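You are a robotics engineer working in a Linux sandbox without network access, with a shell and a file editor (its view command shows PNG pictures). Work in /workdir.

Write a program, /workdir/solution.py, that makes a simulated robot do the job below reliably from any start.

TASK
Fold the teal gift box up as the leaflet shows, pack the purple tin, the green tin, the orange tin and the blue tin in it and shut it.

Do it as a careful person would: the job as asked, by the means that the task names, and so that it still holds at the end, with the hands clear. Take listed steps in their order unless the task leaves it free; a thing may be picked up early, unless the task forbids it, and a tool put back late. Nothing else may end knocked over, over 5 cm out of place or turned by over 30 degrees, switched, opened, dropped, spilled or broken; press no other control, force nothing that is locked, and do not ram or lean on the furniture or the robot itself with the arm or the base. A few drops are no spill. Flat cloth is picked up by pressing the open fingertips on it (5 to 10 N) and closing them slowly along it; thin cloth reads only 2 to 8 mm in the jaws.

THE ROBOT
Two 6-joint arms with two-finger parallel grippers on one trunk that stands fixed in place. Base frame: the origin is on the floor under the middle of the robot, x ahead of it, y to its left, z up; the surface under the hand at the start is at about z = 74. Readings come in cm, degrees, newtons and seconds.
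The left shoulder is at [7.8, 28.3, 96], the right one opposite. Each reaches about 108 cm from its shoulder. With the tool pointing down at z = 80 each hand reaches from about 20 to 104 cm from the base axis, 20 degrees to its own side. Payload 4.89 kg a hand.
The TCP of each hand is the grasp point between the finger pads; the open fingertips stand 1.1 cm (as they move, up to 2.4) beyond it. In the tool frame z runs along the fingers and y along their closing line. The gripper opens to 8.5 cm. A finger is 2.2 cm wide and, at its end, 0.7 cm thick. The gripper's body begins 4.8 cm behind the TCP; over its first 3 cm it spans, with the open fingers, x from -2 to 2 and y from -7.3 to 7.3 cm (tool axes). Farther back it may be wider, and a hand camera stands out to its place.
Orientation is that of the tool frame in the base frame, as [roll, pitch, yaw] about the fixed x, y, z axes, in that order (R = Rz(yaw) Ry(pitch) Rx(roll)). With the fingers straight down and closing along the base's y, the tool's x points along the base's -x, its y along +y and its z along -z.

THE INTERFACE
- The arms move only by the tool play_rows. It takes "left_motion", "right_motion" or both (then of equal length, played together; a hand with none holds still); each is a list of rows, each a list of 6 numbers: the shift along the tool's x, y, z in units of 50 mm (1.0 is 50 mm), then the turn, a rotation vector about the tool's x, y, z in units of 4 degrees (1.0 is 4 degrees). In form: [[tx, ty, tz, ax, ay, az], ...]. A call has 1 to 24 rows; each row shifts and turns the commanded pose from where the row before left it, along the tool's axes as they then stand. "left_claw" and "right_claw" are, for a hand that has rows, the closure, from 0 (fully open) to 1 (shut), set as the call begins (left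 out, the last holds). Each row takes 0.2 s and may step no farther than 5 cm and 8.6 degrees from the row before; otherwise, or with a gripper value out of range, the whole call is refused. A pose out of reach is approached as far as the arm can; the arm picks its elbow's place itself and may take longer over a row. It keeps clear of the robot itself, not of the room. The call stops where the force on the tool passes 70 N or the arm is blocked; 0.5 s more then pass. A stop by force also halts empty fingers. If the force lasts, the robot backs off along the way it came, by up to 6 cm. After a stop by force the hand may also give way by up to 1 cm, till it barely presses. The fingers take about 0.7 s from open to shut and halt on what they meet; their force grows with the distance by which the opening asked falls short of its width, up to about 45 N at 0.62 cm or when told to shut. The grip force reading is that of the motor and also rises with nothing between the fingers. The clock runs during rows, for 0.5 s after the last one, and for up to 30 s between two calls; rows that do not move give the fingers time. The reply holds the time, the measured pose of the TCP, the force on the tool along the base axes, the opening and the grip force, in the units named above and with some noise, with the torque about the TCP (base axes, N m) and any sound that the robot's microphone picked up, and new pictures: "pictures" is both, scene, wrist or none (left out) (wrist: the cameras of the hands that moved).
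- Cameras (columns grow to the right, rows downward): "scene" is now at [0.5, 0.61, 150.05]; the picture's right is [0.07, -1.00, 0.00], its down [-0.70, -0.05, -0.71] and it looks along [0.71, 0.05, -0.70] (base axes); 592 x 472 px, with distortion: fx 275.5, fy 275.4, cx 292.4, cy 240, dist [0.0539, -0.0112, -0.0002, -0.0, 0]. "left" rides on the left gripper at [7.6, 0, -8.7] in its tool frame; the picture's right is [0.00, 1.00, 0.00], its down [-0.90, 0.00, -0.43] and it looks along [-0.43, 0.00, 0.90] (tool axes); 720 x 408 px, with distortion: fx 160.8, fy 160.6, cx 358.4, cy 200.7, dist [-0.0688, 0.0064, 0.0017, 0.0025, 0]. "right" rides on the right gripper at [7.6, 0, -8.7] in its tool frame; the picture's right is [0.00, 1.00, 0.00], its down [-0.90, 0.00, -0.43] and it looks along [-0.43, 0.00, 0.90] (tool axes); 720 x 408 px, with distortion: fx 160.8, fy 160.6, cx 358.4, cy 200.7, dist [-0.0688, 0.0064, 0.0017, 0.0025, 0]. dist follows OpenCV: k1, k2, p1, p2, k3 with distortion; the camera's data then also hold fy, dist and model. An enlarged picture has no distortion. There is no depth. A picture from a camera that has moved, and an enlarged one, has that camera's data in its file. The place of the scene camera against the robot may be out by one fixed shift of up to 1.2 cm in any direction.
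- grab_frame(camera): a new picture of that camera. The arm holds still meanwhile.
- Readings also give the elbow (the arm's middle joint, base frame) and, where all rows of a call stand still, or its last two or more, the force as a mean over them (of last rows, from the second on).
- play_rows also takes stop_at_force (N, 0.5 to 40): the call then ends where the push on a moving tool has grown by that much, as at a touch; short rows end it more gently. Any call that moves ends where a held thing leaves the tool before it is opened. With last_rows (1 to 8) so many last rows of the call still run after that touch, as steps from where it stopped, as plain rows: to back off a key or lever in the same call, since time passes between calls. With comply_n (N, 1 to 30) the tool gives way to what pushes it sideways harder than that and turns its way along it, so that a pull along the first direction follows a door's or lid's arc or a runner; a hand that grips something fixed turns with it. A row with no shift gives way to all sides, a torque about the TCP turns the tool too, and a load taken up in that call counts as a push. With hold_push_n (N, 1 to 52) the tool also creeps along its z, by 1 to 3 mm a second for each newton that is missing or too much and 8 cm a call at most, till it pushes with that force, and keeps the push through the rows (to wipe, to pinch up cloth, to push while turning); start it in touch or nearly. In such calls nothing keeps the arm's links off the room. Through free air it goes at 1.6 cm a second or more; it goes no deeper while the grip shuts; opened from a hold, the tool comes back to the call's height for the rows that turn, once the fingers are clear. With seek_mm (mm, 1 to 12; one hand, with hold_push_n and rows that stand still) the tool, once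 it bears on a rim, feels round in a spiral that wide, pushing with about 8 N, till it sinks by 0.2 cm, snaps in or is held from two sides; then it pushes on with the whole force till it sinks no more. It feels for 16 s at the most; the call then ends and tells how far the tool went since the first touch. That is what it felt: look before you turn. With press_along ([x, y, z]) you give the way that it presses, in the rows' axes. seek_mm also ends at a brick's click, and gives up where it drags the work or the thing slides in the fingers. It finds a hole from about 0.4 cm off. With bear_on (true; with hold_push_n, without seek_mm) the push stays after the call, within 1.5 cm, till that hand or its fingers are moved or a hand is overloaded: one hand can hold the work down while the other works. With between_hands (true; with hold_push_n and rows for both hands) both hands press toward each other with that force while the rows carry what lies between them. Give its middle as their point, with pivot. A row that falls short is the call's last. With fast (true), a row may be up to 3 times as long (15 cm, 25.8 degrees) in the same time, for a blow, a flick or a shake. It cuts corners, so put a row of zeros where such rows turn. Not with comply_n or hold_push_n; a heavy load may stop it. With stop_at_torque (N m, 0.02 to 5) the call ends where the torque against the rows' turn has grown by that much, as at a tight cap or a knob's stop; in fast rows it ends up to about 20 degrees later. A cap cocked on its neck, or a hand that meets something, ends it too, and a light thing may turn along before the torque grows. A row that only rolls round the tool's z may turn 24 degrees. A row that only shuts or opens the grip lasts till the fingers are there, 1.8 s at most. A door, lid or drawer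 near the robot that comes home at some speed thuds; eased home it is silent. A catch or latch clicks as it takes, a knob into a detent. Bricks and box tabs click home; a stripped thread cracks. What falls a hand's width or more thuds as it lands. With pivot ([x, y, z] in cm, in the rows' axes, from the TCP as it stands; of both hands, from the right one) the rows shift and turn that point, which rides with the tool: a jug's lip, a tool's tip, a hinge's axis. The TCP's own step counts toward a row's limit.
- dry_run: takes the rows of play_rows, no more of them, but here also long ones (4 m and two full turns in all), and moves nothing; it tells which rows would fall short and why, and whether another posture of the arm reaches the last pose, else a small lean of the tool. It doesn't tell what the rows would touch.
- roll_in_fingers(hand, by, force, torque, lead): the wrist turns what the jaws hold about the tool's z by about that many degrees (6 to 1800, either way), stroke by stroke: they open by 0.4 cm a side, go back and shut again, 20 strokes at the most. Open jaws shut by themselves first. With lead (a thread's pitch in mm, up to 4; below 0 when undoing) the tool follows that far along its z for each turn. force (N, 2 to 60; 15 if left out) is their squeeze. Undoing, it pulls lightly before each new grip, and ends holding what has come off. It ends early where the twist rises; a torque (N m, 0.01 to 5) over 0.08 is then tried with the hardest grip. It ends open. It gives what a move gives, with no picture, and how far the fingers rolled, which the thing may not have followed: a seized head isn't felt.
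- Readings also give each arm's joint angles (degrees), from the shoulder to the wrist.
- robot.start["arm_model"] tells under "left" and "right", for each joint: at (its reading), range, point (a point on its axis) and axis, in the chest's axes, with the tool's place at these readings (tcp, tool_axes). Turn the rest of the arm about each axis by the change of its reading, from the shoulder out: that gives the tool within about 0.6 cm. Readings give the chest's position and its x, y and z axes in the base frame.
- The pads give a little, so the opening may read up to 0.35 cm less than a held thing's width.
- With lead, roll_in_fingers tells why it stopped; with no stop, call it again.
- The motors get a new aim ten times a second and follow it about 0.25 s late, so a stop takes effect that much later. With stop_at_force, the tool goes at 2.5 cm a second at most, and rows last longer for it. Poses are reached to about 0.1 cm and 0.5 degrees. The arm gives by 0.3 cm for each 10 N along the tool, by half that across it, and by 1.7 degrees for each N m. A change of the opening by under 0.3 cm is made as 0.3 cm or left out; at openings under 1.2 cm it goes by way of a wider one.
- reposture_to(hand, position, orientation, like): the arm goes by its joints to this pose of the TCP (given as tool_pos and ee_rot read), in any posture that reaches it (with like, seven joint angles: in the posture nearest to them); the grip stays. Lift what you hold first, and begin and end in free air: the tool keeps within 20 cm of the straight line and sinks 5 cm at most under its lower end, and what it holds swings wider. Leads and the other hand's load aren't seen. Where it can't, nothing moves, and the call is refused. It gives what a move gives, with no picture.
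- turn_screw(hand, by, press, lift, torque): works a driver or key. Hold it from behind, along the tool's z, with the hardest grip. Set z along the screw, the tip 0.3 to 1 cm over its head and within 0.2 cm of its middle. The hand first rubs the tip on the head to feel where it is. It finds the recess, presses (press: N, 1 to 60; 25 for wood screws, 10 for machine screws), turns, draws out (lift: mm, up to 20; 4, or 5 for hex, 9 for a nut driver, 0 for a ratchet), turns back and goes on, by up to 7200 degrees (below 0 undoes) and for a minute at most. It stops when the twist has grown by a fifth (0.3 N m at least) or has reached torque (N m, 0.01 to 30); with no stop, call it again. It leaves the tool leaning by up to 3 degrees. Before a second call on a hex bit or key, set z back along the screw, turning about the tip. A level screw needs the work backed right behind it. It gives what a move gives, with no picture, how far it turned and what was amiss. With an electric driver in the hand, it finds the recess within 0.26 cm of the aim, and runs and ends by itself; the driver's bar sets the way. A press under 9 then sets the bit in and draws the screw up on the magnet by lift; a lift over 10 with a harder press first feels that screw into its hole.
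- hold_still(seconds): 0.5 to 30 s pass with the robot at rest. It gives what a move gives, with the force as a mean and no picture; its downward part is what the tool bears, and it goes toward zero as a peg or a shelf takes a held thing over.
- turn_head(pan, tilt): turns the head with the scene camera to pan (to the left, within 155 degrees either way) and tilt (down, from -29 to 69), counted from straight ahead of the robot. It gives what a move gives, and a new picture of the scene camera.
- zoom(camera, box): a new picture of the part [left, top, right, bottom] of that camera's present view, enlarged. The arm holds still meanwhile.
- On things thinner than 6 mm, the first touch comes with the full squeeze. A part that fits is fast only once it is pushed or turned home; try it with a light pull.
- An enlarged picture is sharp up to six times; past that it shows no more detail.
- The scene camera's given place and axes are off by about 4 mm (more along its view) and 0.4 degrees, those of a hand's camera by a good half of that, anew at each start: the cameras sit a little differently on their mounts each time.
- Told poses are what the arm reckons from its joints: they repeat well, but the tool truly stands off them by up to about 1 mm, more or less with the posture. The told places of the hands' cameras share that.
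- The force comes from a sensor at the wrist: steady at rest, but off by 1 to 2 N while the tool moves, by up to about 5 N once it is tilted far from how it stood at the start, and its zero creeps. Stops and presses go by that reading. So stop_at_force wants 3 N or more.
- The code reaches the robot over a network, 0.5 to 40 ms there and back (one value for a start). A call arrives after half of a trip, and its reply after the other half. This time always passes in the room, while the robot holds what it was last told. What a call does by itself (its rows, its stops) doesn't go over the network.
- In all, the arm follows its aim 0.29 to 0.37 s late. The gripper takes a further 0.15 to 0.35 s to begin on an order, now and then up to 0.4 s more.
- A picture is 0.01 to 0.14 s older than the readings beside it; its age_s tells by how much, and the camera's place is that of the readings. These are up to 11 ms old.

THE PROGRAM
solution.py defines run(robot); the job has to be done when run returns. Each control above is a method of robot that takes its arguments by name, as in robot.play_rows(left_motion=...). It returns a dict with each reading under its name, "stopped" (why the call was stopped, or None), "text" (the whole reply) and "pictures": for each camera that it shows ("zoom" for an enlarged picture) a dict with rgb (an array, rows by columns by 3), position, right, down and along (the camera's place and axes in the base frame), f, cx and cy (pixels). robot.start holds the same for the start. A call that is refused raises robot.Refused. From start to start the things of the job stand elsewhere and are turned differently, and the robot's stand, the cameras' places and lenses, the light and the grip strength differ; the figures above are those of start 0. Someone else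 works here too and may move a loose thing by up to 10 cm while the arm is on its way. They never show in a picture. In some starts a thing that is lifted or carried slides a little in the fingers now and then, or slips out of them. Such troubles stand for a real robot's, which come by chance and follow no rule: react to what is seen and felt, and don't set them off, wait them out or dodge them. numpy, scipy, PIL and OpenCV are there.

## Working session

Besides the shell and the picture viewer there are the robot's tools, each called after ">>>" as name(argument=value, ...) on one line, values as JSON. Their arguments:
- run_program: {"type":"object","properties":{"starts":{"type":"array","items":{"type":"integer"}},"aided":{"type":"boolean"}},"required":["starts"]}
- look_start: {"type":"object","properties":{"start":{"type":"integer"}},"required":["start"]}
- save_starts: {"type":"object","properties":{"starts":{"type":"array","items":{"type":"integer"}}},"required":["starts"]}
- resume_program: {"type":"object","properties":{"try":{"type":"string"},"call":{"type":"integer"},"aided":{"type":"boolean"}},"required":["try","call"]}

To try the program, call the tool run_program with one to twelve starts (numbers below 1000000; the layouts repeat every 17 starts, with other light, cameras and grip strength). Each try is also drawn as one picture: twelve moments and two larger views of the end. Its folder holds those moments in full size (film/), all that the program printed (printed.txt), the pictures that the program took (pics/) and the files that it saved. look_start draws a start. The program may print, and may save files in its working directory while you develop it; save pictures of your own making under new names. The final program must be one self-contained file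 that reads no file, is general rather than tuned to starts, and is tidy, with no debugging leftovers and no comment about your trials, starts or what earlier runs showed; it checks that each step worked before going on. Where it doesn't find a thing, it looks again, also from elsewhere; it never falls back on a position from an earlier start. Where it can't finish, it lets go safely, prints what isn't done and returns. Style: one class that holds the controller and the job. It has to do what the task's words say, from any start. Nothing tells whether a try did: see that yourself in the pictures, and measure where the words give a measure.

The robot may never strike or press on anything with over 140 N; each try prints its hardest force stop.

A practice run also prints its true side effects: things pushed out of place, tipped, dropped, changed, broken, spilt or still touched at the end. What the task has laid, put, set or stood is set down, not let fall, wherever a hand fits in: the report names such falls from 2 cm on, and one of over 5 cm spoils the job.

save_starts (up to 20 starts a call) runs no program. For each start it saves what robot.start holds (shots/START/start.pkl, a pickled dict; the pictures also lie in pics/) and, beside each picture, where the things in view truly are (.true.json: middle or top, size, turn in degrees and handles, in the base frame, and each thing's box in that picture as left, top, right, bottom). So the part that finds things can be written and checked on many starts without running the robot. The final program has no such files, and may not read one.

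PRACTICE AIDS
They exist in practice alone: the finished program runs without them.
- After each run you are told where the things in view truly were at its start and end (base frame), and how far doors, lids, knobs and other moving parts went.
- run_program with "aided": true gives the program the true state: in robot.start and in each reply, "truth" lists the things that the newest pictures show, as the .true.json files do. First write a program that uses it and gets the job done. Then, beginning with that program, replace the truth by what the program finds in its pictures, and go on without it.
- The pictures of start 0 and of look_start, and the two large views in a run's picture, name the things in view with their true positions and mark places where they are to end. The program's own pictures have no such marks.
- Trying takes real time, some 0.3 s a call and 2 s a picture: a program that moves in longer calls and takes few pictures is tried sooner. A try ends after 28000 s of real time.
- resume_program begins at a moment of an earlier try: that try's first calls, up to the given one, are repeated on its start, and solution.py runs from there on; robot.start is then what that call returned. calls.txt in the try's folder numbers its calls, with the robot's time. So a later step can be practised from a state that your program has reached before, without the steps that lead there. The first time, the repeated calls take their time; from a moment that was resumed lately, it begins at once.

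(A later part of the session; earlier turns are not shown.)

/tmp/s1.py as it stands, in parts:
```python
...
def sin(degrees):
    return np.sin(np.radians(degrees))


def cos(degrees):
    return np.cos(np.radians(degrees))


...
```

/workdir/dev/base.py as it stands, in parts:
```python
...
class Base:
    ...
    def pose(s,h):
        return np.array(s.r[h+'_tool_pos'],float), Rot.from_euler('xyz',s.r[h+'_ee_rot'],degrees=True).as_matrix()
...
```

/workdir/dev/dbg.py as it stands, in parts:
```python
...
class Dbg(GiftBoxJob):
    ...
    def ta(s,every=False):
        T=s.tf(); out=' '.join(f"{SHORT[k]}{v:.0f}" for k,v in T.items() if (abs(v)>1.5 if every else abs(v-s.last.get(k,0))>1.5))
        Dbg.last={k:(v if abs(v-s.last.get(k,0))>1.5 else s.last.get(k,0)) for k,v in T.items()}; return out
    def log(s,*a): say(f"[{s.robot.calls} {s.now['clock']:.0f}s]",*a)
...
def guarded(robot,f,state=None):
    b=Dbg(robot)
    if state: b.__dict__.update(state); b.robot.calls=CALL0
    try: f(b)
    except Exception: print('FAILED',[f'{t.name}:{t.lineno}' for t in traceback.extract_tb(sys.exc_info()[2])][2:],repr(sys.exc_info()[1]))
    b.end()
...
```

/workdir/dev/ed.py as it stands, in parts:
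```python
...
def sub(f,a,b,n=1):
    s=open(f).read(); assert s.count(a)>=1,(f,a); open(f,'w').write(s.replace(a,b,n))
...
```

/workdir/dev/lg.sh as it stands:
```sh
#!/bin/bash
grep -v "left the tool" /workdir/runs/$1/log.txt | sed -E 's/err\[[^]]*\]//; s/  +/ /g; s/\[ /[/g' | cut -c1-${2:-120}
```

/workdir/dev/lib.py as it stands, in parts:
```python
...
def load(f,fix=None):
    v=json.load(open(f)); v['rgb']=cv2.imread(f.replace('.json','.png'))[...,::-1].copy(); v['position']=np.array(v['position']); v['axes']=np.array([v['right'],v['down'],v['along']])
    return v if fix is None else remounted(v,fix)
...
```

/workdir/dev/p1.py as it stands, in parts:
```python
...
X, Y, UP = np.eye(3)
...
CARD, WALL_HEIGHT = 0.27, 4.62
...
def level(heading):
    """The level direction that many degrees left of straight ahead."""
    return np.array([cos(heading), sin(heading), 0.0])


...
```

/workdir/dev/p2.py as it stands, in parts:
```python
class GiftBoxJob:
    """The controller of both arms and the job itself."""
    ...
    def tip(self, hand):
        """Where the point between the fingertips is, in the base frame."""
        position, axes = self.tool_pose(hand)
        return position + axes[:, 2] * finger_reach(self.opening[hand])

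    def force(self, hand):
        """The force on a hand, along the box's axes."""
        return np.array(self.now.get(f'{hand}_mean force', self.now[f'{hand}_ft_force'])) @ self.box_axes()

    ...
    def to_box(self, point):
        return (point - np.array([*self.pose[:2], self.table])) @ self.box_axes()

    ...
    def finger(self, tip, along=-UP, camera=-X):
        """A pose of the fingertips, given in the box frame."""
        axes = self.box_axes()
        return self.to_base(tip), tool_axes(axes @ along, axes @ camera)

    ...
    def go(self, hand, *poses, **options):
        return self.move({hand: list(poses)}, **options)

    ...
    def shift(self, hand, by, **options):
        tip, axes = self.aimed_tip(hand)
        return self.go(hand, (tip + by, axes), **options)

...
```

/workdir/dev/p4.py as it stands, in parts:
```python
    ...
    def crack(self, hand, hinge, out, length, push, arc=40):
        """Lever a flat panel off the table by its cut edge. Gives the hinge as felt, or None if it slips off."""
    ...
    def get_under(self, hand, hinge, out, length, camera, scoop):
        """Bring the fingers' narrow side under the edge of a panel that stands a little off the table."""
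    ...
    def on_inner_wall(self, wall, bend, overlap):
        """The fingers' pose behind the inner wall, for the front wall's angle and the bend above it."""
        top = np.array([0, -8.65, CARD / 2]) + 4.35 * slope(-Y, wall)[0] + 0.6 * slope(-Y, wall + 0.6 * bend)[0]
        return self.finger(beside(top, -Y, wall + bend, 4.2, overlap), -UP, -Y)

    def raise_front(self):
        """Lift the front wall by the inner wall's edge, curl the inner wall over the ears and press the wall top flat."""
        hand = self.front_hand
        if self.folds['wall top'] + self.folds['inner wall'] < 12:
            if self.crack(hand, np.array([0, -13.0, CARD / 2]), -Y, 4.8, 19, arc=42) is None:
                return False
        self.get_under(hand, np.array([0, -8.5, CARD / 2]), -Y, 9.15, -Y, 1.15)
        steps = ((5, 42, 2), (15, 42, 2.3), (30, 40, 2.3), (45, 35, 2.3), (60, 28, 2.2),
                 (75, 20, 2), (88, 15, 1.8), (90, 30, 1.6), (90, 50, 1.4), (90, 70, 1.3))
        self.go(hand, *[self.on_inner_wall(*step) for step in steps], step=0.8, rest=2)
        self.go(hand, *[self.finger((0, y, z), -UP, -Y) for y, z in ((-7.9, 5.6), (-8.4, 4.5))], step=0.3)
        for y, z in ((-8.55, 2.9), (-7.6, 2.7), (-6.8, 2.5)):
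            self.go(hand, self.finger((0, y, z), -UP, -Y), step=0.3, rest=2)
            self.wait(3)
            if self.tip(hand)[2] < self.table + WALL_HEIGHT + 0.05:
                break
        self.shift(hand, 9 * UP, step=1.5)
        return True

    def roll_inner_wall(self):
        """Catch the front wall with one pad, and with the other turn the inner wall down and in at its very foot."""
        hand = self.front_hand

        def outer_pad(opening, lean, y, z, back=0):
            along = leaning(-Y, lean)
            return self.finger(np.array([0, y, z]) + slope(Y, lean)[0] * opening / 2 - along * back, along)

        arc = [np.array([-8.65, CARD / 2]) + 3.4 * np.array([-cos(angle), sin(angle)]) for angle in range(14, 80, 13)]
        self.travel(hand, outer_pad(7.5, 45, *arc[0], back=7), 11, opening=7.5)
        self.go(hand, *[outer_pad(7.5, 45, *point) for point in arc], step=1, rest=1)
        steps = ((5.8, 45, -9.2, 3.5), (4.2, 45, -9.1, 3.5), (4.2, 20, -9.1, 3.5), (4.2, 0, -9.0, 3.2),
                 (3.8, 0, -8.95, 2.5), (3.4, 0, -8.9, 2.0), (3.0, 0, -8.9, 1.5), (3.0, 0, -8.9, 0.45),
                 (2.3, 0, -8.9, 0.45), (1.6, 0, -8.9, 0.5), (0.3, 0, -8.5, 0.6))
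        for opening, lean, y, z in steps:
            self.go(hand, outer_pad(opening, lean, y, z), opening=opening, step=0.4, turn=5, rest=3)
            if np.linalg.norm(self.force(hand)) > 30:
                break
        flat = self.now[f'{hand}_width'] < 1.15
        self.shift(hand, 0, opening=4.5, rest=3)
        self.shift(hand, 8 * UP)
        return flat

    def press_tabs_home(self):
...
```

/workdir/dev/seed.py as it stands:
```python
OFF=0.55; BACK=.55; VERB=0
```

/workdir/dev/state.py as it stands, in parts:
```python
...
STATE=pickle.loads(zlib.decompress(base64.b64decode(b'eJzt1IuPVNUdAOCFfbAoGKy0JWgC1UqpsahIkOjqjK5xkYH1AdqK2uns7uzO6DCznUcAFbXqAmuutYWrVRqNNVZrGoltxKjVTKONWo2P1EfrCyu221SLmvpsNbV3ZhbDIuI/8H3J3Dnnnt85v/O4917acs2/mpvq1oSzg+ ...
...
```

```bash
cd /workdir/dev; cat ed.py; python3 - <<'E'
from ed import *
sub('p4.py',"""                 (2.3, 0, -8.9, 0.45), (1.6, 0, -8.9, 0.5), (0.3, 0, -8.5, 0.6))
""","""                 (2.3, 0, -9.0, 0.55), (1.6, 0, -9.0, 0.6), (0.3, 0, -8.8, 0.9))
""")
sub('p4.py',"""        flat = self.now[f'{hand}_width'] < 1.15
""","""        flat = self.now[f'{hand}_width'] < 1.15
        if flat:
            self.shift(hand, -1.2 * UP, step=0.3, rest=2)
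            self.shift(hand, -0.9 * UP, step=0.3, rest=2)
""")
E
cat > r.py <<'E'
def run(robot):
    def f(b):
        b.pose[:2]+=OFF*level(b.pose[2])[:2]
        pl=b.play
        def play(**a): return pl(**a,pictures='scene' if b.to_box(b.tip(b.front_hand))[1]>-13 else 'none')
        b.play=play
        def wait(t):
            GiftBoxJob.wait(b,t); b.robot.grab_frame(camera='scene'); b.log('wait',b.to_box(b.tip(b.front_hand)),b.force(b.front_hand),b.ta(True))
        b.wait=wait
        b.raise_front(); b.log('raised',b.ta(True)); b.pose[:2]-=BACK*level(b.pose[2])[:2]; b.verbose=('roll_inner_wall',); r=b.roll_inner_wall(); b.log('rolled',r,b.ta(True))
    guarded(robot,f,STATE)
E
./mk.sh p1.py p2.py p3.py p4.py dbg.py state.py seed.py r.py
```

```text
import re
def sub(f,a,b,n=1):
    s=open(f).read(); assert s.count(a)>=1,(f,a); open(f,'w').write(s.replace(a,b,n))
def between(f,a,b,new):
    s=open(f).read(); i=s.index(a); j=s.index(b,i) if b else len(s); open(f,'w').write(s[:i]+new+s[j:])
```

>>> resume_program(try="076_start33", call=168, aided=true)

```text
start 33: the program ran to its end; ended at 378 s after 35 calls; force stops 0; side effects: wj box is still touched; picture: runs/085_start33/film.png
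truly, at the start (base frame, cm): teal gift box middle [72.5, 7.2, 74.1], turned 86.0 degrees; purple tin middle [65.1, -11.7, 75.1], turned 47.0 degrees; teal gift box inside top [72.4, 7.2, 74.3], turned 86.0 degrees; green tin middle [89.9, 27.4, 75.1], turned 61.0 degrees; orange tin middle [57.3, -17.6, 75.1], turned 119.0 degrees; blue tin middle [104.9, 23.8, 75.1], turned 132.0 degrees; teal gift box right lid wing middle [51.9, 18.2, 74.1], turned to 0.0 degrees (shut 90.0, open 0.0); teal gift box right back ear middle [62.6, 18.3, 74.1], turned to 0.0 degrees (shut 90.0, open 0.0); teal gift box left back ear middle [61.0, -2.2, 74.1], turned to 0.0 degrees (shut 90.0, open 0.0); teal gift box left side middle [71.7, -3.1, 74.1], turned to 0.0 degrees (shut 90.0, open 0.0); teal gift box lid middle [51.5, 8.9, 74.1], turned to -0.0 degrees (shut 90.0, open 0.0); teal gift box lid flap middle [41.7, 9.6, 74.1], turned to 0.0 degrees (shut 90.0, open 0.0); teal gift box left lid wing middle [50.5, -0.5, 74.1], turned to 0.0 degrees (shut 90.0, open 0.0); teal gift box left front ear middle [82.7, -3.9, 74.1], turned to -0.0 degrees (shut 90.0, open 0.0); teal gift box back wall middle [61.7, 8.0, 74.1], turned to -0.0 degrees (shut 90.0, open 0.0); teal gift box right side middle [73.3, 17.5, 74.1], turned to 0.0 degrees (shut 90.0, open 0.0)
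truly, at the end (base frame, cm): teal gift box middle [65.1, 7.1, 74.1], turned 135.0 degrees; purple tin middle [48.1, -29.8, 75.1], turned 36.0 degrees; teal gift box inside top [64.9, 7.0, 74.3], turned 135.0 degrees; green tin middle [89.9, 27.4, 75.1], turned 61.0 degrees; orange tin middle [39.5, -27.0, 75.1], turned 117.0 degrees; teal gift box inner wall middle [71.7, 13.8, 79.0], turned to 65.2 degrees (shut 90.0, open 0.0); teal gift box back wall middle [57.4, -0.5, 74.2], turned to 0.6 degrees (shut 90.0, open 0.0); teal gift box wall top middle [73.1, 15.2, 77.8], turned to 39.8 degrees (shut 90.0, open 0.0); teal gift box front wall middle [72.1, 14.2, 75.8], turned to 50.5 degrees (shut 90.0, open 0.0); teal gift box right front ear middle [67.0, 17.0, 76.5], turned to 88.5 degrees (shut 90.0, open 0.0); teal gift box left front ear middle [75.1, 9.0, 76.7], turned to 88.0 degrees (shut 90.0, open 0.0); teal gift box left back ear middle [63.5, -6.5, 76.2], turned to -0.8 degrees (shut 90.0, open 0.0); teal gift box right back ear middle [51.3, 5.7, 76.2], turned to -10.5 degrees (shut 90.0, open 0.0); teal gift box right side middle [59.2, 13.0, 76.3], turned to 86.3 degrees (shut 90.0, open 0.0); teal gift box left side middle [71.0, 1.2, 76.3], turned to 81.9 degrees (shut 90.0, open 0.0); teal gift box lid middle [50.1, -7.8, 74.2], turned to -0.6 degrees (shut 90.0, open 0.0)
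truly, parts that move: teal gift box right lid wing turns from 90 (shut) to 0 (open) degrees: 0 at the start, 0 to 0.2 on the way, 0.2 at the end; teal gift box right back ear turns from 90 (shut) to 0 (open) degrees: 0 at the start, -10.6 to 0 on the way, -10.5 at the end; teal gift box left back ear turns from 90 (shut) to 0 (open) degrees: 0 at the start, -0.9 to 0 on the way, -0.8 at the end; teal gift box left side turns from 90 (shut) to 0 (open) degrees: 0 at the start, 0 to 91.4 on the way, 81.9 at the end; teal gift box lid turns from 90 (shut) to 0 (open) degrees: -0 at the start, -0.6 to -0 on the way, -0.6 at the end; teal gift box lid flap turns from 90 (shut) to 0 (open) degrees: 0 at the start, 0 to 0 on the way, 0 at the end; teal gift box left lid wing turns from 90 (shut) to 0 (open) degrees: 0 at the start, 0 to 0 on the way, 0 at the end; teal gift box left front ear turns from 90 (shut) to 0 (open) degrees: -0 at the start, -0 to 106.7 on the way, 88 at the end
nS86 fS82 nFe88 fFe88 FW50 WT40 IW65 nBe-10
```

```bash
cd /workdir/dev; ./lg.sh $(ls ../runs | tail -1) 140 | tail -24
```

```text
[172 312s] crack felt 0.50 F [-1.31 -8.71 5.68]
[180 332s] wait [0.08 -8.74 4.92] [-10.88 4.28 43.48] nS82 fS82 nFe90 fFe86 FW72 WT29 IW82 nBe-10
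[183 337s] wait [0.09 -7.90 4.53] [-6.38 -4.38 38.48] nS92 fS91 nFe96 fFe94 FW77 WT73 IW47 nBe-10
[184 339s] raised nS86 fS82 nFe92 fFe92 FW49 WT40 IW47 nBe-10
[185 343s] l tip [-0.08 -14.14 8.45] F [-0.85 0.14 0.00] w7.49 
[186 347s] l tip [0.01 -6.71 6.13] F [-1.76 -2.06 -1.70] w7.52 FW80
[187 348s] l tip [-0.00 -7.23 5.58] F [-1.03 -1.15 0.00] w5.87 
[188 350s] l tip [0.07 -7.69 5.06] F [-0.86 -1.59 0.93] w4.21 FW83
[189 352s] l tip [0.01 -7.15 4.29] F [-0.79 -1.55 -0.60] w4.21 WT44 IW51
[190 355s] l tip [0.04 -6.95 3.32] F [0.69 -0.68 1.73] w4.21 fS85 FW87 WT53 IW64
[191 356s] l tip [0.01 -7.07 2.60] F [0.04 0.92 2.89] w3.82 WT57 IW71
[192 358s] l tip [0.06 -7.25 2.17] F [-0.40 0.30 2.95] w3.46 fFe91 WT61 IW75
[193 360s] l tip [0.04 -7.44 1.63] F [-0.38 0.74 3.31] w2.95 fS87 nFe90 FW88 WT66 IW80
[194 362s] l tip [0.08 -7.42 0.63] F [-0.76 0.41 3.62] w2.99 WT68
[195 363s] l tip [0.05 -7.73 0.52] F [0.78 3.35 -0.01] w2.41 WT65 IW94
[198 368s] l tip [0.02 -8.08 0.50] F [0.55 3.11 -0.60] w1.66 IW104
[199 370s] l tip [-0.02 -8.43 0.64] F [-0.24 6.79 0.26] w0.94 nS88 FW90 IW114
[200 371s] l tip [-0.02 -8.45 0.63] F [-5.35 9.87 20.14] w0.94 WT67
[201 374s] l tip [0.08 -8.47 0.28] F [-8.36 11.44 33.07] w0.94 WT70 IW110
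[202 376s] l tip [0.09 -8.90 -0.24] F [-3.41 -0.68 20.00] w4.97 WT67
[203 378s] rolled True nS86 fS82 nFe88 fFe88 FW50 WT40 IW65 nBe-10
[203 378s] scores 
[203 378s] end nS86 fS82 nFe88 fFe88 FW50 WT40 IW65 nBe-10
```

```bash
cd /workdir/dev; python3 - <<'E'
from ed import *
sub('p4.py',"""            if self.tip(hand)[2] < self.table + WALL_HEIGHT + 0.05:
                break
""","")
sub('p4.py',"((-8.55, 2.9), (-7.6, 2.7), (-6.8, 2.5))","((-8.55, 2.9), (-7.6, 2.7), (-6.8, 2.5), (-6.0, 2.4))")
sub('p4.py',"""        if flat:
            self.shift(hand, -1.2 * UP, step=0.3, rest=2)
            self.shift(hand, -0.9 * UP, step=0.3, rest=2)
""","")
sub('p4.py',"(2.3, 0, -9.0, 0.55), (1.6, 0, -9.0, 0.6), (0.3, 0, -8.8, 0.9))","(2.3, 0, -8.9, 0.45), (1.6, 0, -8.9, 0.5), (0.3, 0, -8.5, 0.6))")
E
./mk.sh p1.py p2.py p3.py p4.py dbg.py state.py seed.py r.py
```

```text
(no output)
```

>>> resume_program(try="076_start33", call=168, aided=true)

```text
start 33: the program ran to its end; ended at 382 s after 39 calls; force stops 0; side effects: wj box is still touched; picture: runs/086_start33/film.png
truly, at the start (base frame, cm): teal gift box middle [72.5, 7.2, 74.1], turned 86.0 degrees; purple tin middle [65.1, -11.7, 75.1], turned 47.0 degrees; teal gift box inside top [72.4, 7.2, 74.3], turned 86.0 degrees; green tin middle [89.9, 27.4, 75.1], turned 61.0 degrees; orange tin middle [57.3, -17.6, 75.1], turned 119.0 degrees; blue tin middle [104.9, 23.8, 75.1], turned 132.0 degrees; teal gift box right lid wing middle [51.9, 18.2, 74.1], turned to 0.0 degrees (shut 90.0, open 0.0); teal gift box right back ear middle [62.6, 18.3, 74.1], turned to 0.0 degrees (shut 90.0, open 0.0); teal gift box left back ear middle [61.0, -2.2, 74.1], turned to 0.0 degrees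 (shut 90.0, open 0.0); teal gift box left side middle [71.7, -3.1, 74.1], turned to 0.0 degrees (shut 90.0, open 0.0); teal gift box lid middle [51.5, 8.9, 74.1], turned to -0.0 degrees (shut 90.0, open 0.0); teal gift box lid flap middle [41.7, 9.6, 74.1], turned to 0.0 degrees (shut 90.0, open 0.0); teal gift box left lid wing middle [50.5, -0.5, 74.1], turned to 0.0 degrees (shut 90.0, open 0.0); teal gift box left front ear middle [82.7, -3.9, 74.1], turned to -0.0 degrees (shut 90.0, open 0.0); teal gift box back wall middle [61.7, 8.0, 74.1], turned to -0.0 degrees (shut 90.0, open 0.0); teal gift box right side middle [73.3, 17.5, 74.1], turned to 0.0 degrees (shut 90.0, open 0.0)
truly, at the end (base frame, cm): teal gift box middle [65.0, 7.1, 74.1], turned 135.0 degrees; purple tin middle [48.1, -29.8, 75.1], turned 36.0 degrees; teal gift box inside top [64.9, 7.0, 74.3], turned 135.0 degrees; green tin middle [89.9, 27.4, 75.1], turned 61.0 degrees; orange tin middle [39.5, -27.0, 75.1], turned 117.0 degrees; teal gift box back wall middle [57.4, -0.6, 74.2], turned to 0.8 degrees (shut 90.0, open 0.0); teal gift box inner wall middle [71.9, 14.1, 79.3], turned to 72.5 degrees (shut 90.0, open 0.0); teal gift box wall top middle [73.1, 15.3, 77.8], turned to 25.1 degrees (shut 90.0, open 0.0); teal gift box front wall middle [72.1, 14.3, 75.8], turned to 50.8 degrees (shut 90.0, open 0.0); teal gift box left back ear middle [63.5, -6.5, 76.2], turned to -0.8 degrees (shut 90.0, open 0.0); teal gift box left front ear middle [75.0, 9.1, 76.7], turned to 88.0 degrees (shut 90.0, open 0.0); teal gift box right back ear middle [51.3, 5.7, 76.2], turned to -10.5 degrees (shut 90.0, open 0.0); teal gift box right front ear middle [67.0, 17.0, 76.5], turned to 88.3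 degrees (shut 90.0, open 0.0); teal gift box right side middle [59.1, 13.0, 76.3], turned to 86.3 degrees (shut 90.0, open 0.0); teal gift box left side middle [71.0, 1.2, 76.3], turned to 81.9 degrees (shut 90.0, open 0.0); teal gift box lid middle [50.2, -7.9, 74.2], turned to -0.8 degrees (shut 90.0, open 0.0)
truly, parts that move: teal gift box right lid wing turns from 90 (shut) to 0 (open) degrees: 0 at the start, 0 to 0.2 on the way, 0.2 at the end; teal gift box right back ear turns from 90 (shut) to 0 (open) degrees: 0 at the start, -10.6 to 0 on the way, -10.5 at the end; teal gift box left back ear turns from 90 (shut) to 0 (open) degrees: 0 at the start, -0.9 to 0 on the way, -0.8 at the end; teal gift box left side turns from 90 (shut) to 0 (open) degrees: 0 at the start, 0 to 90.2 on the way, 81.9 at the end; teal gift box lid turns from 90 (shut) to 0 (open) degrees: -0 at the start, -0.8 to -0 on the way, -0.8 at the end; teal gift box lid flap turns from 90 (shut) to 0 (open) degrees: 0 at the start, 0 to 0 on the way, 0 at the end; teal gift box left lid wing turns from 90 (shut) to 0 (open) degrees: 0 at the start, 0 to 0 on the way, 0 at the end; teal gift box left front ear turns from 90 (shut) to 0 (open) degrees: -0 at the start, -0 to 105.5 on the way, 88 at the end
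nS86 fS82 nFe88 fFe88 FW51 WT25 IW72 nBe-10
```

```bash
cd /workdir/dev; ./lg.sh $(ls ../runs | tail -1) 140 | tail -26
```

```text
[172 312s] crack felt 0.51 F [-1.85 -9.17 6.12]
[180 332s] wait [0.08 -8.74 4.88] [-10.28 2.51 43.28] nS83 fS83 nFe89 fFe86 FW70 WT23 IW89 nBe-10
[183 337s] wait [0.20 -7.89 4.59] [-4.67 -3.28 38.65] nS90 fS90 nFe91 fFe90 FW76 WT40 IW87 nBe-10
[186 342s] wait [0.13 -6.56 2.53] [0.42 3.64 3.48] nS90 fS90 nFe90 fFe90 FW89 WT38 IW120 nBe-10
[189 348s] wait [0.01 -5.90 2.32] [-0.33 1.71 1.95] nS89 fS89 nFe89 fFe89 FW87 WT33 IW114 nBe-10
[190 350s] raised nS86 fS82 nFe88 fFe88 FW49 WT20 IW68 nBe-10
[191 354s] l tip [-0.03 -14.12 8.47] F [-0.71 0.28 -0.40] w7.49 
[192 357s] l tip [-0.01 -6.73 6.15] F [0.50 -2.05 -0.30] w7.52 FW79
[193 359s] l tip [-0.00 -7.21 5.56] F [-0.60 -1.25 0.35] w5.87 fFe91 FW81
[194 361s] l tip [0.00 -7.68 5.05] F [-1.86 -0.88 0.33] w4.21 FW83
[195 363s] l tip [-0.00 -7.11 4.24] F [-1.27 -0.58 0.08] w4.18 FW85 WT22 IW76
[196 365s] l tip [0.04 -6.94 3.31] F [0.62 -0.87 1.06] w4.25 FW87 WT25 IW90
[197 367s] l tip [0.04 -7.07 2.68] F [-0.74 0.39 3.31] w3.96 fFe89 WT23 IW101
[198 368s] l tip [0.02 -7.14 2.11] F [1.35 0.93 2.54] w3.56 fS84 IW109
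[199 370s] l tip [0.03 -7.33 1.55] F [2.92 2.78 1.85] w3.10 FW89 WT26 IW116
[202 374s] l tip [0.02 -7.37 0.52] F [-0.75 0.79 1.81] w2.99 WT30 IW114
[203 376s] l tip [0.02 -7.54 0.28] F [1.93 5.97 0.29] w2.66 fS86 IW120
[204 378s] l tip [-0.01 -7.84 0.30] F [1.64 7.71 0.03] w2.09 WT36 IW124
[205 380s] l tip [-0.02 -8.42 0.31] F [0.96 3.48 -3.56] w0.94 fS87 nFe90 WT56
[206 381s] l tip [0.03 -8.32 0.60] F [-0.32 0.78 0.93] w4.54 FW88 WT39 IW109
[207 382s] rolled True nS86 fS82 nFe88 fFe88 FW51 WT25 IW72 nBe-10
[207 382s] scores 
[207 382s] end nS86 fS82 nFe88 fFe88 FW51 WT25 IW72 nBe-10
```

```bash
cd /workdir/dev; cat > r.py <<'E'
def raise_front(self):
    hand = self.front_hand
    if self.crack(hand, np.array([0, -13.0, CARD / 2]), -Y, 4.8, 19, arc=42) is None:
        return False
    self.get_under(hand, np.array([0, -8.5, CARD / 2]), -Y, 9.15, -Y, 1.15)
    steps = ((5, 42, 2), (15, 42, 2.3), (30, 40, 2.3), (45, 35, 2.3), (60, 28, 2.2),
             (75, 20, 2), (88, 15, 1.8), (90, 30, 1.6), (90, 50, 1.4), (90, 70, 1.3))
    self.go(hand, *[self.on_inner_wall(*step) for step in steps], step=0.8, rest=2)
    def show(): self.robot.grab_frame(camera='scene'); self.log(self.to_box(self.tip(hand))[1:],self.force(hand).round(),self.ta())
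    show()
    for y, z in PATH:
        self.go(hand, self.finger((0, y, z), -UP, -Y), step=0.3, rest=1); show()
    self.wait(3); show()
    self.shift(hand, 9 * UP, step=1.5); show()
def run(robot):
    def f(b):
        raise_front(b)
        if ROLL:
            pl=b.play
            def play(**a): return pl(**a,pictures='scene' if b.to_box(b.tip(b.front_hand))[1]>-13 else 'none')
            b.play=play
            b.verbose=('roll_inner_wall',); r=b.roll_inner_wall(); b.log('rolled',r,b.ta(True))
    guarded(robot,f,STATE)
E
echo "PATH=((-8.3,5.7),(-8.9,5.1),(-9.0,4.2),(-9.0,2.9)); ROLL=1" > seed.py
./mk.sh p1.py p2.py p3.py p4.py dbg.py state.py seed.py r.py
```

```text
(no output)
```

>>> resume_program(try="076_start33", call=168, aided=true)

```text
start 33: the program ran to its end; ended at 375 s after 42 calls; force stops 0; side effects: wj box is still touched; picture: runs/087_start33/film.png
truly, at the start (base frame, cm): teal gift box middle [72.5, 7.2, 74.1], turned 86.0 degrees; purple tin middle [65.1, -11.7, 75.1], turned 47.0 degrees; teal gift box inside top [72.4, 7.2, 74.3], turned 86.0 degrees; green tin middle [89.9, 27.4, 75.1], turned 61.0 degrees; orange tin middle [57.3, -17.6, 75.1], turned 119.0 degrees; blue tin middle [104.9, 23.8, 75.1], turned 132.0 degrees; teal gift box right lid wing middle [51.9, 18.2, 74.1], turned to 0.0 degrees (shut 90.0, open 0.0); teal gift box right back ear middle [62.6, 18.3, 74.1], turned to 0.0 degrees (shut 90.0, open 0.0); teal gift box left back ear middle [61.0, -2.2, 74.1], turned to 0.0 degrees (shut 90.0, open 0.0); teal gift box left side middle [71.7, -3.1, 74.1], turned to 0.0 degrees (shut 90.0, open 0.0); teal gift box lid middle [51.5, 8.9, 74.1], turned to -0.0 degrees (shut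 90.0, open 0.0); teal gift box lid flap middle [41.7, 9.6, 74.1], turned to 0.0 degrees (shut 90.0, open 0.0); teal gift box left lid wing middle [50.5, -0.5, 74.1], turned to 0.0 degrees (shut 90.0, open 0.0); teal gift box left front ear middle [82.7, -3.9, 74.1], turned to -0.0 degrees (shut 90.0, open 0.0); teal gift box back wall middle [61.7, 8.0, 74.1], turned to -0.0 degrees (shut 90.0, open 0.0); teal gift box right side middle [73.3, 17.5, 74.1], turned to 0.0 degrees (shut 90.0, open 0.0)
truly, at the end (base frame, cm): teal gift box middle [65.0, 7.1, 74.1], turned 135.0 degrees; purple tin middle [48.1, -29.8, 75.1], turned 36.0 degrees; teal gift box inside top [64.9, 7.0, 74.3], turned 135.0 degrees; green tin middle [89.9, 27.4, 75.1], turned 61.0 degrees; orange tin middle [39.5, -27.0, 75.1], turned 117.0 degrees; teal gift box back wall middle [57.4, -0.5, 74.2], turned to 0.6 degrees (shut 90.0, open 0.0); teal gift box wall top middle [70.9, 13.1, 78.5], turned to 77.7 degrees (shut 90.0, open 0.0); teal gift box inner wall middle [70.6, 12.8, 76.5], turned to 101.1 degrees (shut 90.0, open 0.0); teal gift box front wall middle [71.1, 13.3, 76.3], turned to 89.5 degrees (shut 90.0, open 0.0); teal gift box left back ear middle [63.3, -6.3, 76.3], turned to -0.8 degrees (shut 90.0, open 0.0); teal gift box right back ear middle [51.3, 5.6, 76.3], turned to -10.5 degrees (shut 90.0, open 0.0); teal gift box right side middle [59.2, 12.9, 76.3], turned to 88.4 degrees (shut 90.0, open 0.0); teal gift box left front ear middle [74.8, 9.2, 76.4], turned to 89.5 degrees (shut 90.0, open 0.0); teal gift box left side middle [70.8, 1.4, 76.3], turned to 88.4 degrees (shut 90.0, open 0.0); teal gift box right front ear middle [67.0, 16.9, 76.4], turned to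 89.5 degrees (shut 90.0, open 0.0); teal gift box lid middle [50.1, -7.9, 74.2], turned to -0.6 degrees (shut 90.0, open 0.0)
truly, parts that move: teal gift box right lid wing turns from 90 (shut) to 0 (open) degrees: 0 at the start, 0 to 0.2 on the way, 0.2 at the end; teal gift box right back ear turns from 90 (shut) to 0 (open) degrees: 0 at the start, -10.6 to 0 on the way, -10.5 at the end; teal gift box left back ear turns from 90 (shut) to 0 (open) degrees: 0 at the start, -0.9 to 0 on the way, -0.8 at the end; teal gift box left side turns from 90 (shut) to 0 (open) degrees: 0 at the start, 0 to 90.1 on the way, 88.4 at the end; teal gift box lid turns from 90 (shut) to 0 (open) degrees: -0 at the start, -0.6 to -0 on the way, -0.6 at the end; teal gift box lid flap turns from 90 (shut) to 0 (open) degrees: 0 at the start, 0 to 0 on the way, 0 at the end; teal gift box left lid wing turns from 90 (shut) to 0 (open) degrees: 0 at the start, 0 to 0 on the way, 0 at the end; teal gift box left front ear turns from 90 (shut) to 0 (open) degrees: -0 at the start, -0 to 101.7 on the way, 89.5 at the end
nS88 fS88 nFe90 fFe90 FW90 WT78 IW101 nBe-10
```

```bash
cd /workdir/dev; ./lg.sh $(ls ../runs | tail -1) 140 | tail -26
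```

```text
[174 316s] crack felt -0.04 F [0.24 -8.63 5.59]
[179 327s] [-6.71 6.17] [-2.00 -1.00 4.00] nS82 fS77 nFe112 fFe102 FW93 WT21 IW45 nBe-10
[181 329s] [-8.11 5.89] [-1.00 1.00 7.00] nFe92 fFe92 FW90
[183 331s] [-8.79 5.62] [-2.00 2.00 13.00] FW88
[185 332s] [-8.95 5.16] [-4.00 1.00 22.00] fFe90 FW83 WT34 IW62
[187 334s] [-9.19 4.54] [-7.00 -4.00 34.00] nS90 fS90 FW74 WT93 IW15
[189 338s] [-9.19 4.54] [-6.00 -4.00 34.00] 
[191 340s] [-8.92 11.84] [-0.00 1.00 -1.00] nS86 fS82 FW50 WT53 IW27
[192 344s] l tip [-0.06 -14.19 8.55] F [-1.27 -0.15 -0.70] w7.49 
[193 347s] l tip [0.00 -6.68 6.17] F [-1.62 -2.20 -1.30] w7.52 FW80
[194 349s] l tip [-0.01 -7.18 5.61] F [-0.63 -1.67 0.45] w5.87 fFe92 FW82
[195 351s] l tip [0.04 -7.65 5.07] F [-1.53 -1.91 -1.53] w4.21 FW85
[196 353s] l tip [0.04 -7.13 4.35] F [-1.24 -0.91 0.67] w4.21 WT58 IW33
[197 355s] l tip [-0.00 -6.89 3.36] F [0.12 -1.23 2.01] w4.21 fS87 fFe94 FW88 WT71 IW42
[198 357s] l tip [0.01 -6.97 2.65] F [-0.83 -0.11 3.09] w3.82 FW90 WT78 IW45
[201 361s] l tip [0.06 -7.20 2.07] F [-1.13 -0.00 2.60] w3.46 nS89 fS89 fFe92 WT87 IW47
[202 363s] l tip [0.03 -7.40 1.69] F [-0.18 -0.91 4.99] w2.99 WT91 IW51
[205 367s] l tip [0.05 -7.41 0.58] F [-1.86 0.76 2.84] w3.02 nFe91 WT96 IW53
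[206 369s] l tip [0.03 -7.73 0.55] F [1.04 1.90 1.48] w2.52 fFe90 FW88 IW62
[207 371s] l tip [0.04 -7.97 0.61] F [1.27 5.29 1.69] w2.02 WT82 IW83
[208 373s] l tip [0.04 -8.46 0.69] F [0.04 1.46 0.81] w0.94 WT72 IW108
[209 374s] l tip [0.05 -8.33 0.69] F [0.14 0.55 0.23] w4.54 WT77 IW102
[210 375s] rolled True nS88 fS88 nFe90 fFe90 FW90 WT78 IW101 nBe-10
[210 375s] scores 
[210 375s] end nS88 fS88 nFe90 fFe90 FW90 WT78 IW101 nBe-10
```

```bash
cd /workdir/dev; echo "PATH=((-8.8,5.7),(-9.5,5.1),(-9.6,4.2),(-9.6,2.9)); ROLL=0" > seed.py
./mk.sh p1.py p2.py p3.py p4.py dbg.py state.py seed.py r.py
```

```text
(no output)
```

>>> resume_program(try="076_start33", call=168, aided=true)

```text
start 33: the program ran to its end; ended at 340 s after 23 calls; force stops 0; side effects: wj box is still touched; picture: runs/088_start33/film.png
truly, at the start (base frame, cm): teal gift box middle [72.5, 7.2, 74.1], turned 86.0 degrees; purple tin middle [65.1, -11.7, 75.1], turned 47.0 degrees; teal gift box inside top [72.4, 7.2, 74.3], turned 86.0 degrees; green tin middle [89.9, 27.4, 75.1], turned 61.0 degrees; orange tin middle [57.3, -17.6, 75.1], turned 119.0 degrees; blue tin middle [104.9, 23.8, 75.1], turned 132.0 degrees; teal gift box right lid wing middle [51.9, 18.2, 74.1], turned to 0.0 degrees (shut 90.0, open 0.0); teal gift box right back ear middle [62.6, 18.3, 74.1], turned to 0.0 degrees (shut 90.0, open 0.0); teal gift box left back ear middle [61.0, -2.2, 74.1], turned to 0.0 degrees (shut 90.0, open 0.0); teal gift box left side middle [71.7, -3.1, 74.1], turned to 0.0 degrees (shut 90.0, open 0.0); teal gift box lid middle [51.5, 8.9, 74.1], turned to -0.0 degrees (shut 90.0, open 0.0); teal gift box lid flap middle [41.7, 9.6, 74.1], turned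 to 0.0 degrees (shut 90.0, open 0.0); teal gift box left lid wing middle [50.5, -0.5, 74.1], turned to 0.0 degrees (shut 90.0, open 0.0); teal gift box left front ear middle [82.7, -3.9, 74.1], turned to -0.0 degrees (shut 90.0, open 0.0); teal gift box back wall middle [61.7, 8.0, 74.1], turned to -0.0 degrees (shut 90.0, open 0.0); teal gift box right side middle [73.3, 17.5, 74.1], turned to 0.0 degrees (shut 90.0, open 0.0)
truly, at the end (base frame, cm): teal gift box middle [65.0, 7.1, 74.1], turned 135.0 degrees; purple tin middle [48.1, -29.8, 75.1], turned 36.0 degrees; teal gift box inside top [64.9, 7.0, 74.3], turned 135.0 degrees; green tin middle [89.9, 27.4, 75.1], turned 61.0 degrees; orange tin middle [39.5, -27.0, 75.1], turned 117.0 degrees; teal gift box back wall middle [57.4, -0.6, 74.2], turned to 0.6 degrees (shut 90.0, open 0.0); teal gift box inner wall middle [73.5, 15.6, 80.2], turned to 23.1 degrees (shut 90.0, open 0.0); teal gift box left back ear middle [63.5, -6.6, 76.2], turned to -0.8 degrees (shut 90.0, open 0.0); teal gift box right back ear middle [51.1, 5.8, 76.2], turned to -10.5 degrees (shut 90.0, open 0.0); teal gift box right side middle [59.0, 13.1, 76.3], turned to 81.5 degrees (shut 90.0, open 0.0); teal gift box left side middle [71.1, 1.0, 76.3], turned to 77.0 degrees (shut 90.0, open 0.0); teal gift box wall top middle [73.1, 15.3, 77.8], turned to 8.1 degrees (shut 90.0, open 0.0); teal gift box front wall middle [72.1, 14.2, 75.8], turned to 51.2 degrees (shut 90.0, open 0.0); teal gift box left front ear middle [75.0, 8.7, 76.9], turned to 92.4 degrees (shut 90.0, open 0.0); teal gift box right front ear middle [66.7, 17.0, 76.7], turned to 92.4 degrees (shut 90.0, open 0.0); teal gift box lid middle [50.1, -7.9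, 74.2], turned to -0.6 degrees (shut 90.0, open 0.0)
truly, parts that move: teal gift box right lid wing turns from 90 (shut) to 0 (open) degrees: 0 at the start, 0 to 0.2 on the way, 0.2 at the end; teal gift box right back ear turns from 90 (shut) to 0 (open) degrees: 0 at the start, -10.6 to 0 on the way, -10.5 at the end; teal gift box left back ear turns from 90 (shut) to 0 (open) degrees: 0 at the start, -0.9 to 0 on the way, -0.8 at the end; teal gift box left side turns from 90 (shut) to 0 (open) degrees: 0 at the start, 0 to 77.2 on the way, 77 at the end; teal gift box lid turns from 90 (shut) to 0 (open) degrees: -0 at the start, -0.6 to -0 on the way, -0.6 at the end; teal gift box lid flap turns from 90 (shut) to 0 (open) degrees: 0 at the start, 0 to 0 on the way, 0 at the end; teal gift box left lid wing turns from 90 (shut) to 0 (open) degrees: 0 at the start, 0 to 0 on the way, 0 at the end; teal gift box left front ear turns from 90 (shut) to 0 (open) degrees: -0 at the start, -0 to 104.1 on the way, 92.4 at the end
nS82 fS77 nFe92 fFe92 FW51 WT8 IW23 nBe-10
```

```bash
cd /workdir/dev; ./lg.sh $(ls ../runs | tail -1) 140 | tail -26
```

```text
[174 316s] crack felt -0.04 F [0.24 -8.63 5.59]
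[179 327s] [-6.69 6.13] [-2.00 -1.00 4.00] nS82 fS77 nFe118 fFe104 FW93 WT21 IW46 nBe-10
[181 329s] [-8.70 5.90] [-0.00 0.00 6.00] nFe94 fFe93 FW91 WT16 IW35
[183 331s] [-9.54 5.36] [-1.00 -1.00 6.00] WT12 IW25
[185 333s] [-9.64 5.07] [-3.00 -0.00 19.00] nFe99 fFe95 WT9 IW24
[187 335s] [-9.80 5.04] [-10.00 -1.00 46.00] nFe92 fFe92 WT7
[189 338s] [-9.81 5.04] [-9.00 -1.00 45.00] 
[191 340s] [-9.53 11.87] [-1.00 1.00 -1.00] FW51
[191 340s] scores 
[191 340s] end nS82 fS77 nFe92 fFe92 FW51 WT8 IW23 nBe-10
```

```bash
cd /workdir/dev; echo "PATH=((-8.6,5.7),(-9.3,5.1),(-9.35,2.9),(-9.35,5.9),(-8.95,5.7),(-8.95,4.2),(-8.95,2.9)); ROLL=0" > seed.py
./mk.sh p1.py p2.py p3.py p4.py dbg.py state.py seed.py r.py
```

```text
(no output)
```

>>> resume_program(try="076_start33", call=168, aided=true)

```text
start 33: the program ran to its end; ended at 347 s after 29 calls; force stops 0; side effects: wj box is still touched; picture: runs/089_start33/film.png
truly, at the start (base frame, cm): teal gift box middle [72.5, 7.2, 74.1], turned 86.0 degrees; purple tin middle [65.1, -11.7, 75.1], turned 47.0 degrees; teal gift box inside top [72.4, 7.2, 74.3], turned 86.0 degrees; green tin middle [89.9, 27.4, 75.1], turned 61.0 degrees; orange tin middle [57.3, -17.6, 75.1], turned 119.0 degrees; blue tin middle [104.9, 23.8, 75.1], turned 132.0 degrees; teal gift box right lid wing middle [51.9, 18.2, 74.1], turned to 0.0 degrees (shut 90.0, open 0.0); teal gift box right back ear middle [62.6, 18.3, 74.1], turned to 0.0 degrees (shut 90.0, open 0.0); teal gift box left back ear middle [61.0, -2.2, 74.1], turned to 0.0 degrees (shut 90.0, open 0.0); teal gift box left side middle [71.7, -3.1, 74.1], turned to 0.0 degrees (shut 90.0, open 0.0); teal gift box lid middle [51.5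, 8.9, 74.1], turned to -0.0 degrees (shut 90.0, open 0.0); teal gift box lid flap middle [41.7, 9.6, 74.1], turned to 0.0 degrees (shut 90.0, open 0.0); teal gift box left lid wing middle [50.5, -0.5, 74.1], turned to 0.0 degrees (shut 90.0, open 0.0); teal gift box left front ear middle [82.7, -3.9, 74.1], turned to -0.0 degrees (shut 90.0, open 0.0); teal gift box back wall middle [61.7, 8.0, 74.1], turned to -0.0 degrees (shut 90.0, open 0.0); teal gift box right side middle [73.3, 17.5, 74.1], turned to 0.0 degrees (shut 90.0, open 0.0)
truly, at the end (base frame, cm): teal gift box middle [65.0, 7.1, 74.1], turned 135.0 degrees; purple tin middle [48.1, -29.8, 75.1], turned 36.0 degrees; teal gift box inside top [64.9, 7.0, 74.3], turned 135.0 degrees; green tin middle [89.9, 27.4, 75.1], turned 61.0 degrees; orange tin middle [39.5, -27.0, 75.1], turned 117.0 degrees; teal gift box back wall middle [57.4, -0.6, 74.2], turned to 0.6 degrees (shut 90.0, open 0.0); teal gift box inner wall middle [73.1, 15.2, 80.5], turned to 23.6 degrees (shut 90.0, open 0.0); teal gift box left back ear middle [63.7, -6.8, 76.1], turned to -0.8 degrees (shut 90.0, open 0.0); teal gift box right back ear middle [51.0, 5.9, 76.1], turned to -10.5 degrees (shut 90.0, open 0.0); teal gift box right side middle [58.9, 13.2, 76.2], turned to 76.5 degrees (shut 90.0, open 0.0); teal gift box wall top middle [72.9, 15.1, 78.0], turned to 8.3 degrees (shut 90.0, open 0.0); teal gift box left side middle [71.3, 0.9, 76.2], turned to 71.3 degrees (shut 90.0, open 0.0); teal gift box front wall middle [72.0, 14.1, 75.9], turned to 55.9 degrees (shut 90.0, open 0.0); teal gift box left front ear middle [75.2, 8.5, 77.1], turned to 92.5 degrees (shut 90.0, open 0.0); teal gift box right front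 ear middle [66.5, 17.2, 76.9], turned to 92.4 degrees (shut 90.0, open 0.0); teal gift box lid middle [50.1, -7.8, 74.2], turned to -0.6 degrees (shut 90.0, open 0.0)
truly, parts that move: teal gift box right lid wing turns from 90 (shut) to 0 (open) degrees: 0 at the start, 0 to 0.2 on the way, 0.2 at the end; teal gift box right back ear turns from 90 (shut) to 0 (open) degrees: 0 at the start, -10.6 to 0 on the way, -10.5 at the end; teal gift box left back ear turns from 90 (shut) to 0 (open) degrees: 0 at the start, -0.9 to 0 on the way, -0.8 at the end; teal gift box left side turns from 90 (shut) to 0 (open) degrees: 0 at the start, 0 to 77.2 on the way, 71.3 at the end; teal gift box lid turns from 90 (shut) to 0 (open) degrees: -0 at the start, -0.6 to -0 on the way, -0.6 at the end; teal gift box lid flap turns from 90 (shut) to 0 (open) degrees: 0 at the start, 0 to 0 on the way, 0 at the end; teal gift box left lid wing turns from 90 (shut) to 0 (open) degrees: 0 at the start, 0 to 0 on the way, 0 at the end; teal gift box left front ear turns from 90 (shut) to 0 (open) degrees: -0 at the start, -0 to 121.9 on the way, 92.5 at the end
nS76 fS71 nFe92 fFe92 FW56 WT8 IW24 nBe-10
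```

```bash
cd /workdir/dev; ./lg.sh $(ls ../runs | tail -1) 140 | tail -26
```

```text
[174 315s] crack felt -0.06 F [-0.82 -9.03 5.58]
[179 327s] [-6.72 6.11] [0.00 -2.00 3.00] nS82 fS77 nFe114 fFe103 FW93 WT21 IW46 nBe-10
[181 329s] [-8.52 5.90] [-1.00 1.00 7.00] nFe92 fFe92 FW88 WT20 IW43
[183 331s] [-9.43 5.41] [-1.00 -2.00 8.00] nFe96 FW91 WT14 IW28
[185 333s] [-9.57 5.04] [-10.00 0.00 47.00] nFe103 fFe98 WT9 IW24
[187 336s] [-9.42 5.85] [-0.00 -1.00 0.00] nFe92 fFe92
[189 338s] [-9.09 5.79] [1.00 -3.00 3.00] nFe105 fFe100 WT12
[191 339s] [-9.21 5.05] [-4.00 -4.00 19.00] nS80 nFe137 fFe120 FW96 WT14
[193 341s] [-9.11 5.00] [-10.00 -0.00 45.00] fS74 nFe139 fFe122
[195 345s] [-9.07 4.99] [-10.00 1.00 45.00] nS77 fS72 FW98 WT12
[197 347s] [-8.96 11.87] [0.00 1.00 -0.00] nFe92 fFe92 FW56 WT8
[197 347s] scores 
[197 347s] end nS76 fS71 nFe92 fFe92 FW56 WT8 IW24 nBe-10
```

```bash
cd /workdir/dev
python3 - <<'E'
import glob,re,pickle,numpy as np
for d in sorted(glob.glob('/workdir/runs/0[67]*')):
    try: L=open(d+'/log.txt').read().splitlines(); looks=pickle.load(open(d+'/looks.pkl','rb'))
    except Exception: continue
    last=None;out=[]
    for i,l in enumerate(L):
        m=re.match(r'\[(\d+) \d+s\] look',l)
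        if m: last=(int(m.group(1)),l)
        m=re.search(r'crack felt (\S+) F \[\s*(\S+)\s+(\S+)',l)
        if m and last and re.search('nFe',last[1]) and float(m.group(3))<-4:
            k=[x for x in looks if x['call']==last[0]][0]
            if k['tp'] is None: continue
            e=(k['pose']-k['tp'])[:2]@np.array([np.cos(np.radians(k['pose'][2])),np.sin(np.radians(k['pose'][2]))])
            print(d[-11:],'felt',m.group(1),'err_y %.2f'%e,'table %.2f'%k['table'],'sides',round(k['tf']['near side']),round(k['tf']['far side']))
E
```

```text
/062_start1 felt -0.11 err_y 0.22 table 74.17 sides 81 82
062_start15 felt -0.11 err_y 0.01 table 74.03 sides 81 81
/062_start7 felt -0.07 err_y 0.16 table 74.00 sides 78 79
/062_start9 felt -0.19 err_y 0.05 table 74.02 sides 80 80
/066_start0 felt 0.05 err_y 0.22 table 73.96 sides 80 79
066_start11 felt -0.12 err_y 0.08 table 74.04 sides 80 82
066_start14 felt -0.22 err_y -0.02 table 74.00 sides 80 79
066_start16 felt -0.21 err_y -0.02 table 74.04 sides 81 81
/066_start4 felt -0.19 err_y 0.03 table 74.07 sides 82 80
/066_start6 felt -0.20 err_y -0.05 table 74.00 sides 80 80
070_start20 felt -0.06 err_y 0.07 table 74.07 sides 82 80
070_start22 felt -0.14 err_y 0.02 table 74.02 sides 79 82
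070_start24 felt -0.07 err_y 0.05 table 74.04 sides 80 81
070_start25 felt -0.15 err_y 0.09 table 74.06 sides 80 80
070_start27 felt -0.21 err_y -0.04 table 74.02 sides 80 79
070_start29 felt -0.17 err_y 0.02 table 74.05 sides 81 80
070_start30 felt -0.19 err_y 0.04 table 74.02 sides 80 81
076_start19 felt -0.10 err_y 0.11 table 74.05 sides 80 81
076_start21 felt -0.11 err_y 0.06 table 74.07 sides 80 81
076_start28 felt -0.08 err_y 0.13 table 74.01 sides 80 82
076_start29 felt -0.18 err_y 0.02 table 74.01 sides 79 80
076_start31 felt -0.07 err_y 0.13 table 74.00 sides 79 81
076_start33 felt -0.04 err_y 0.16 table 74.15 sides 82 77
```

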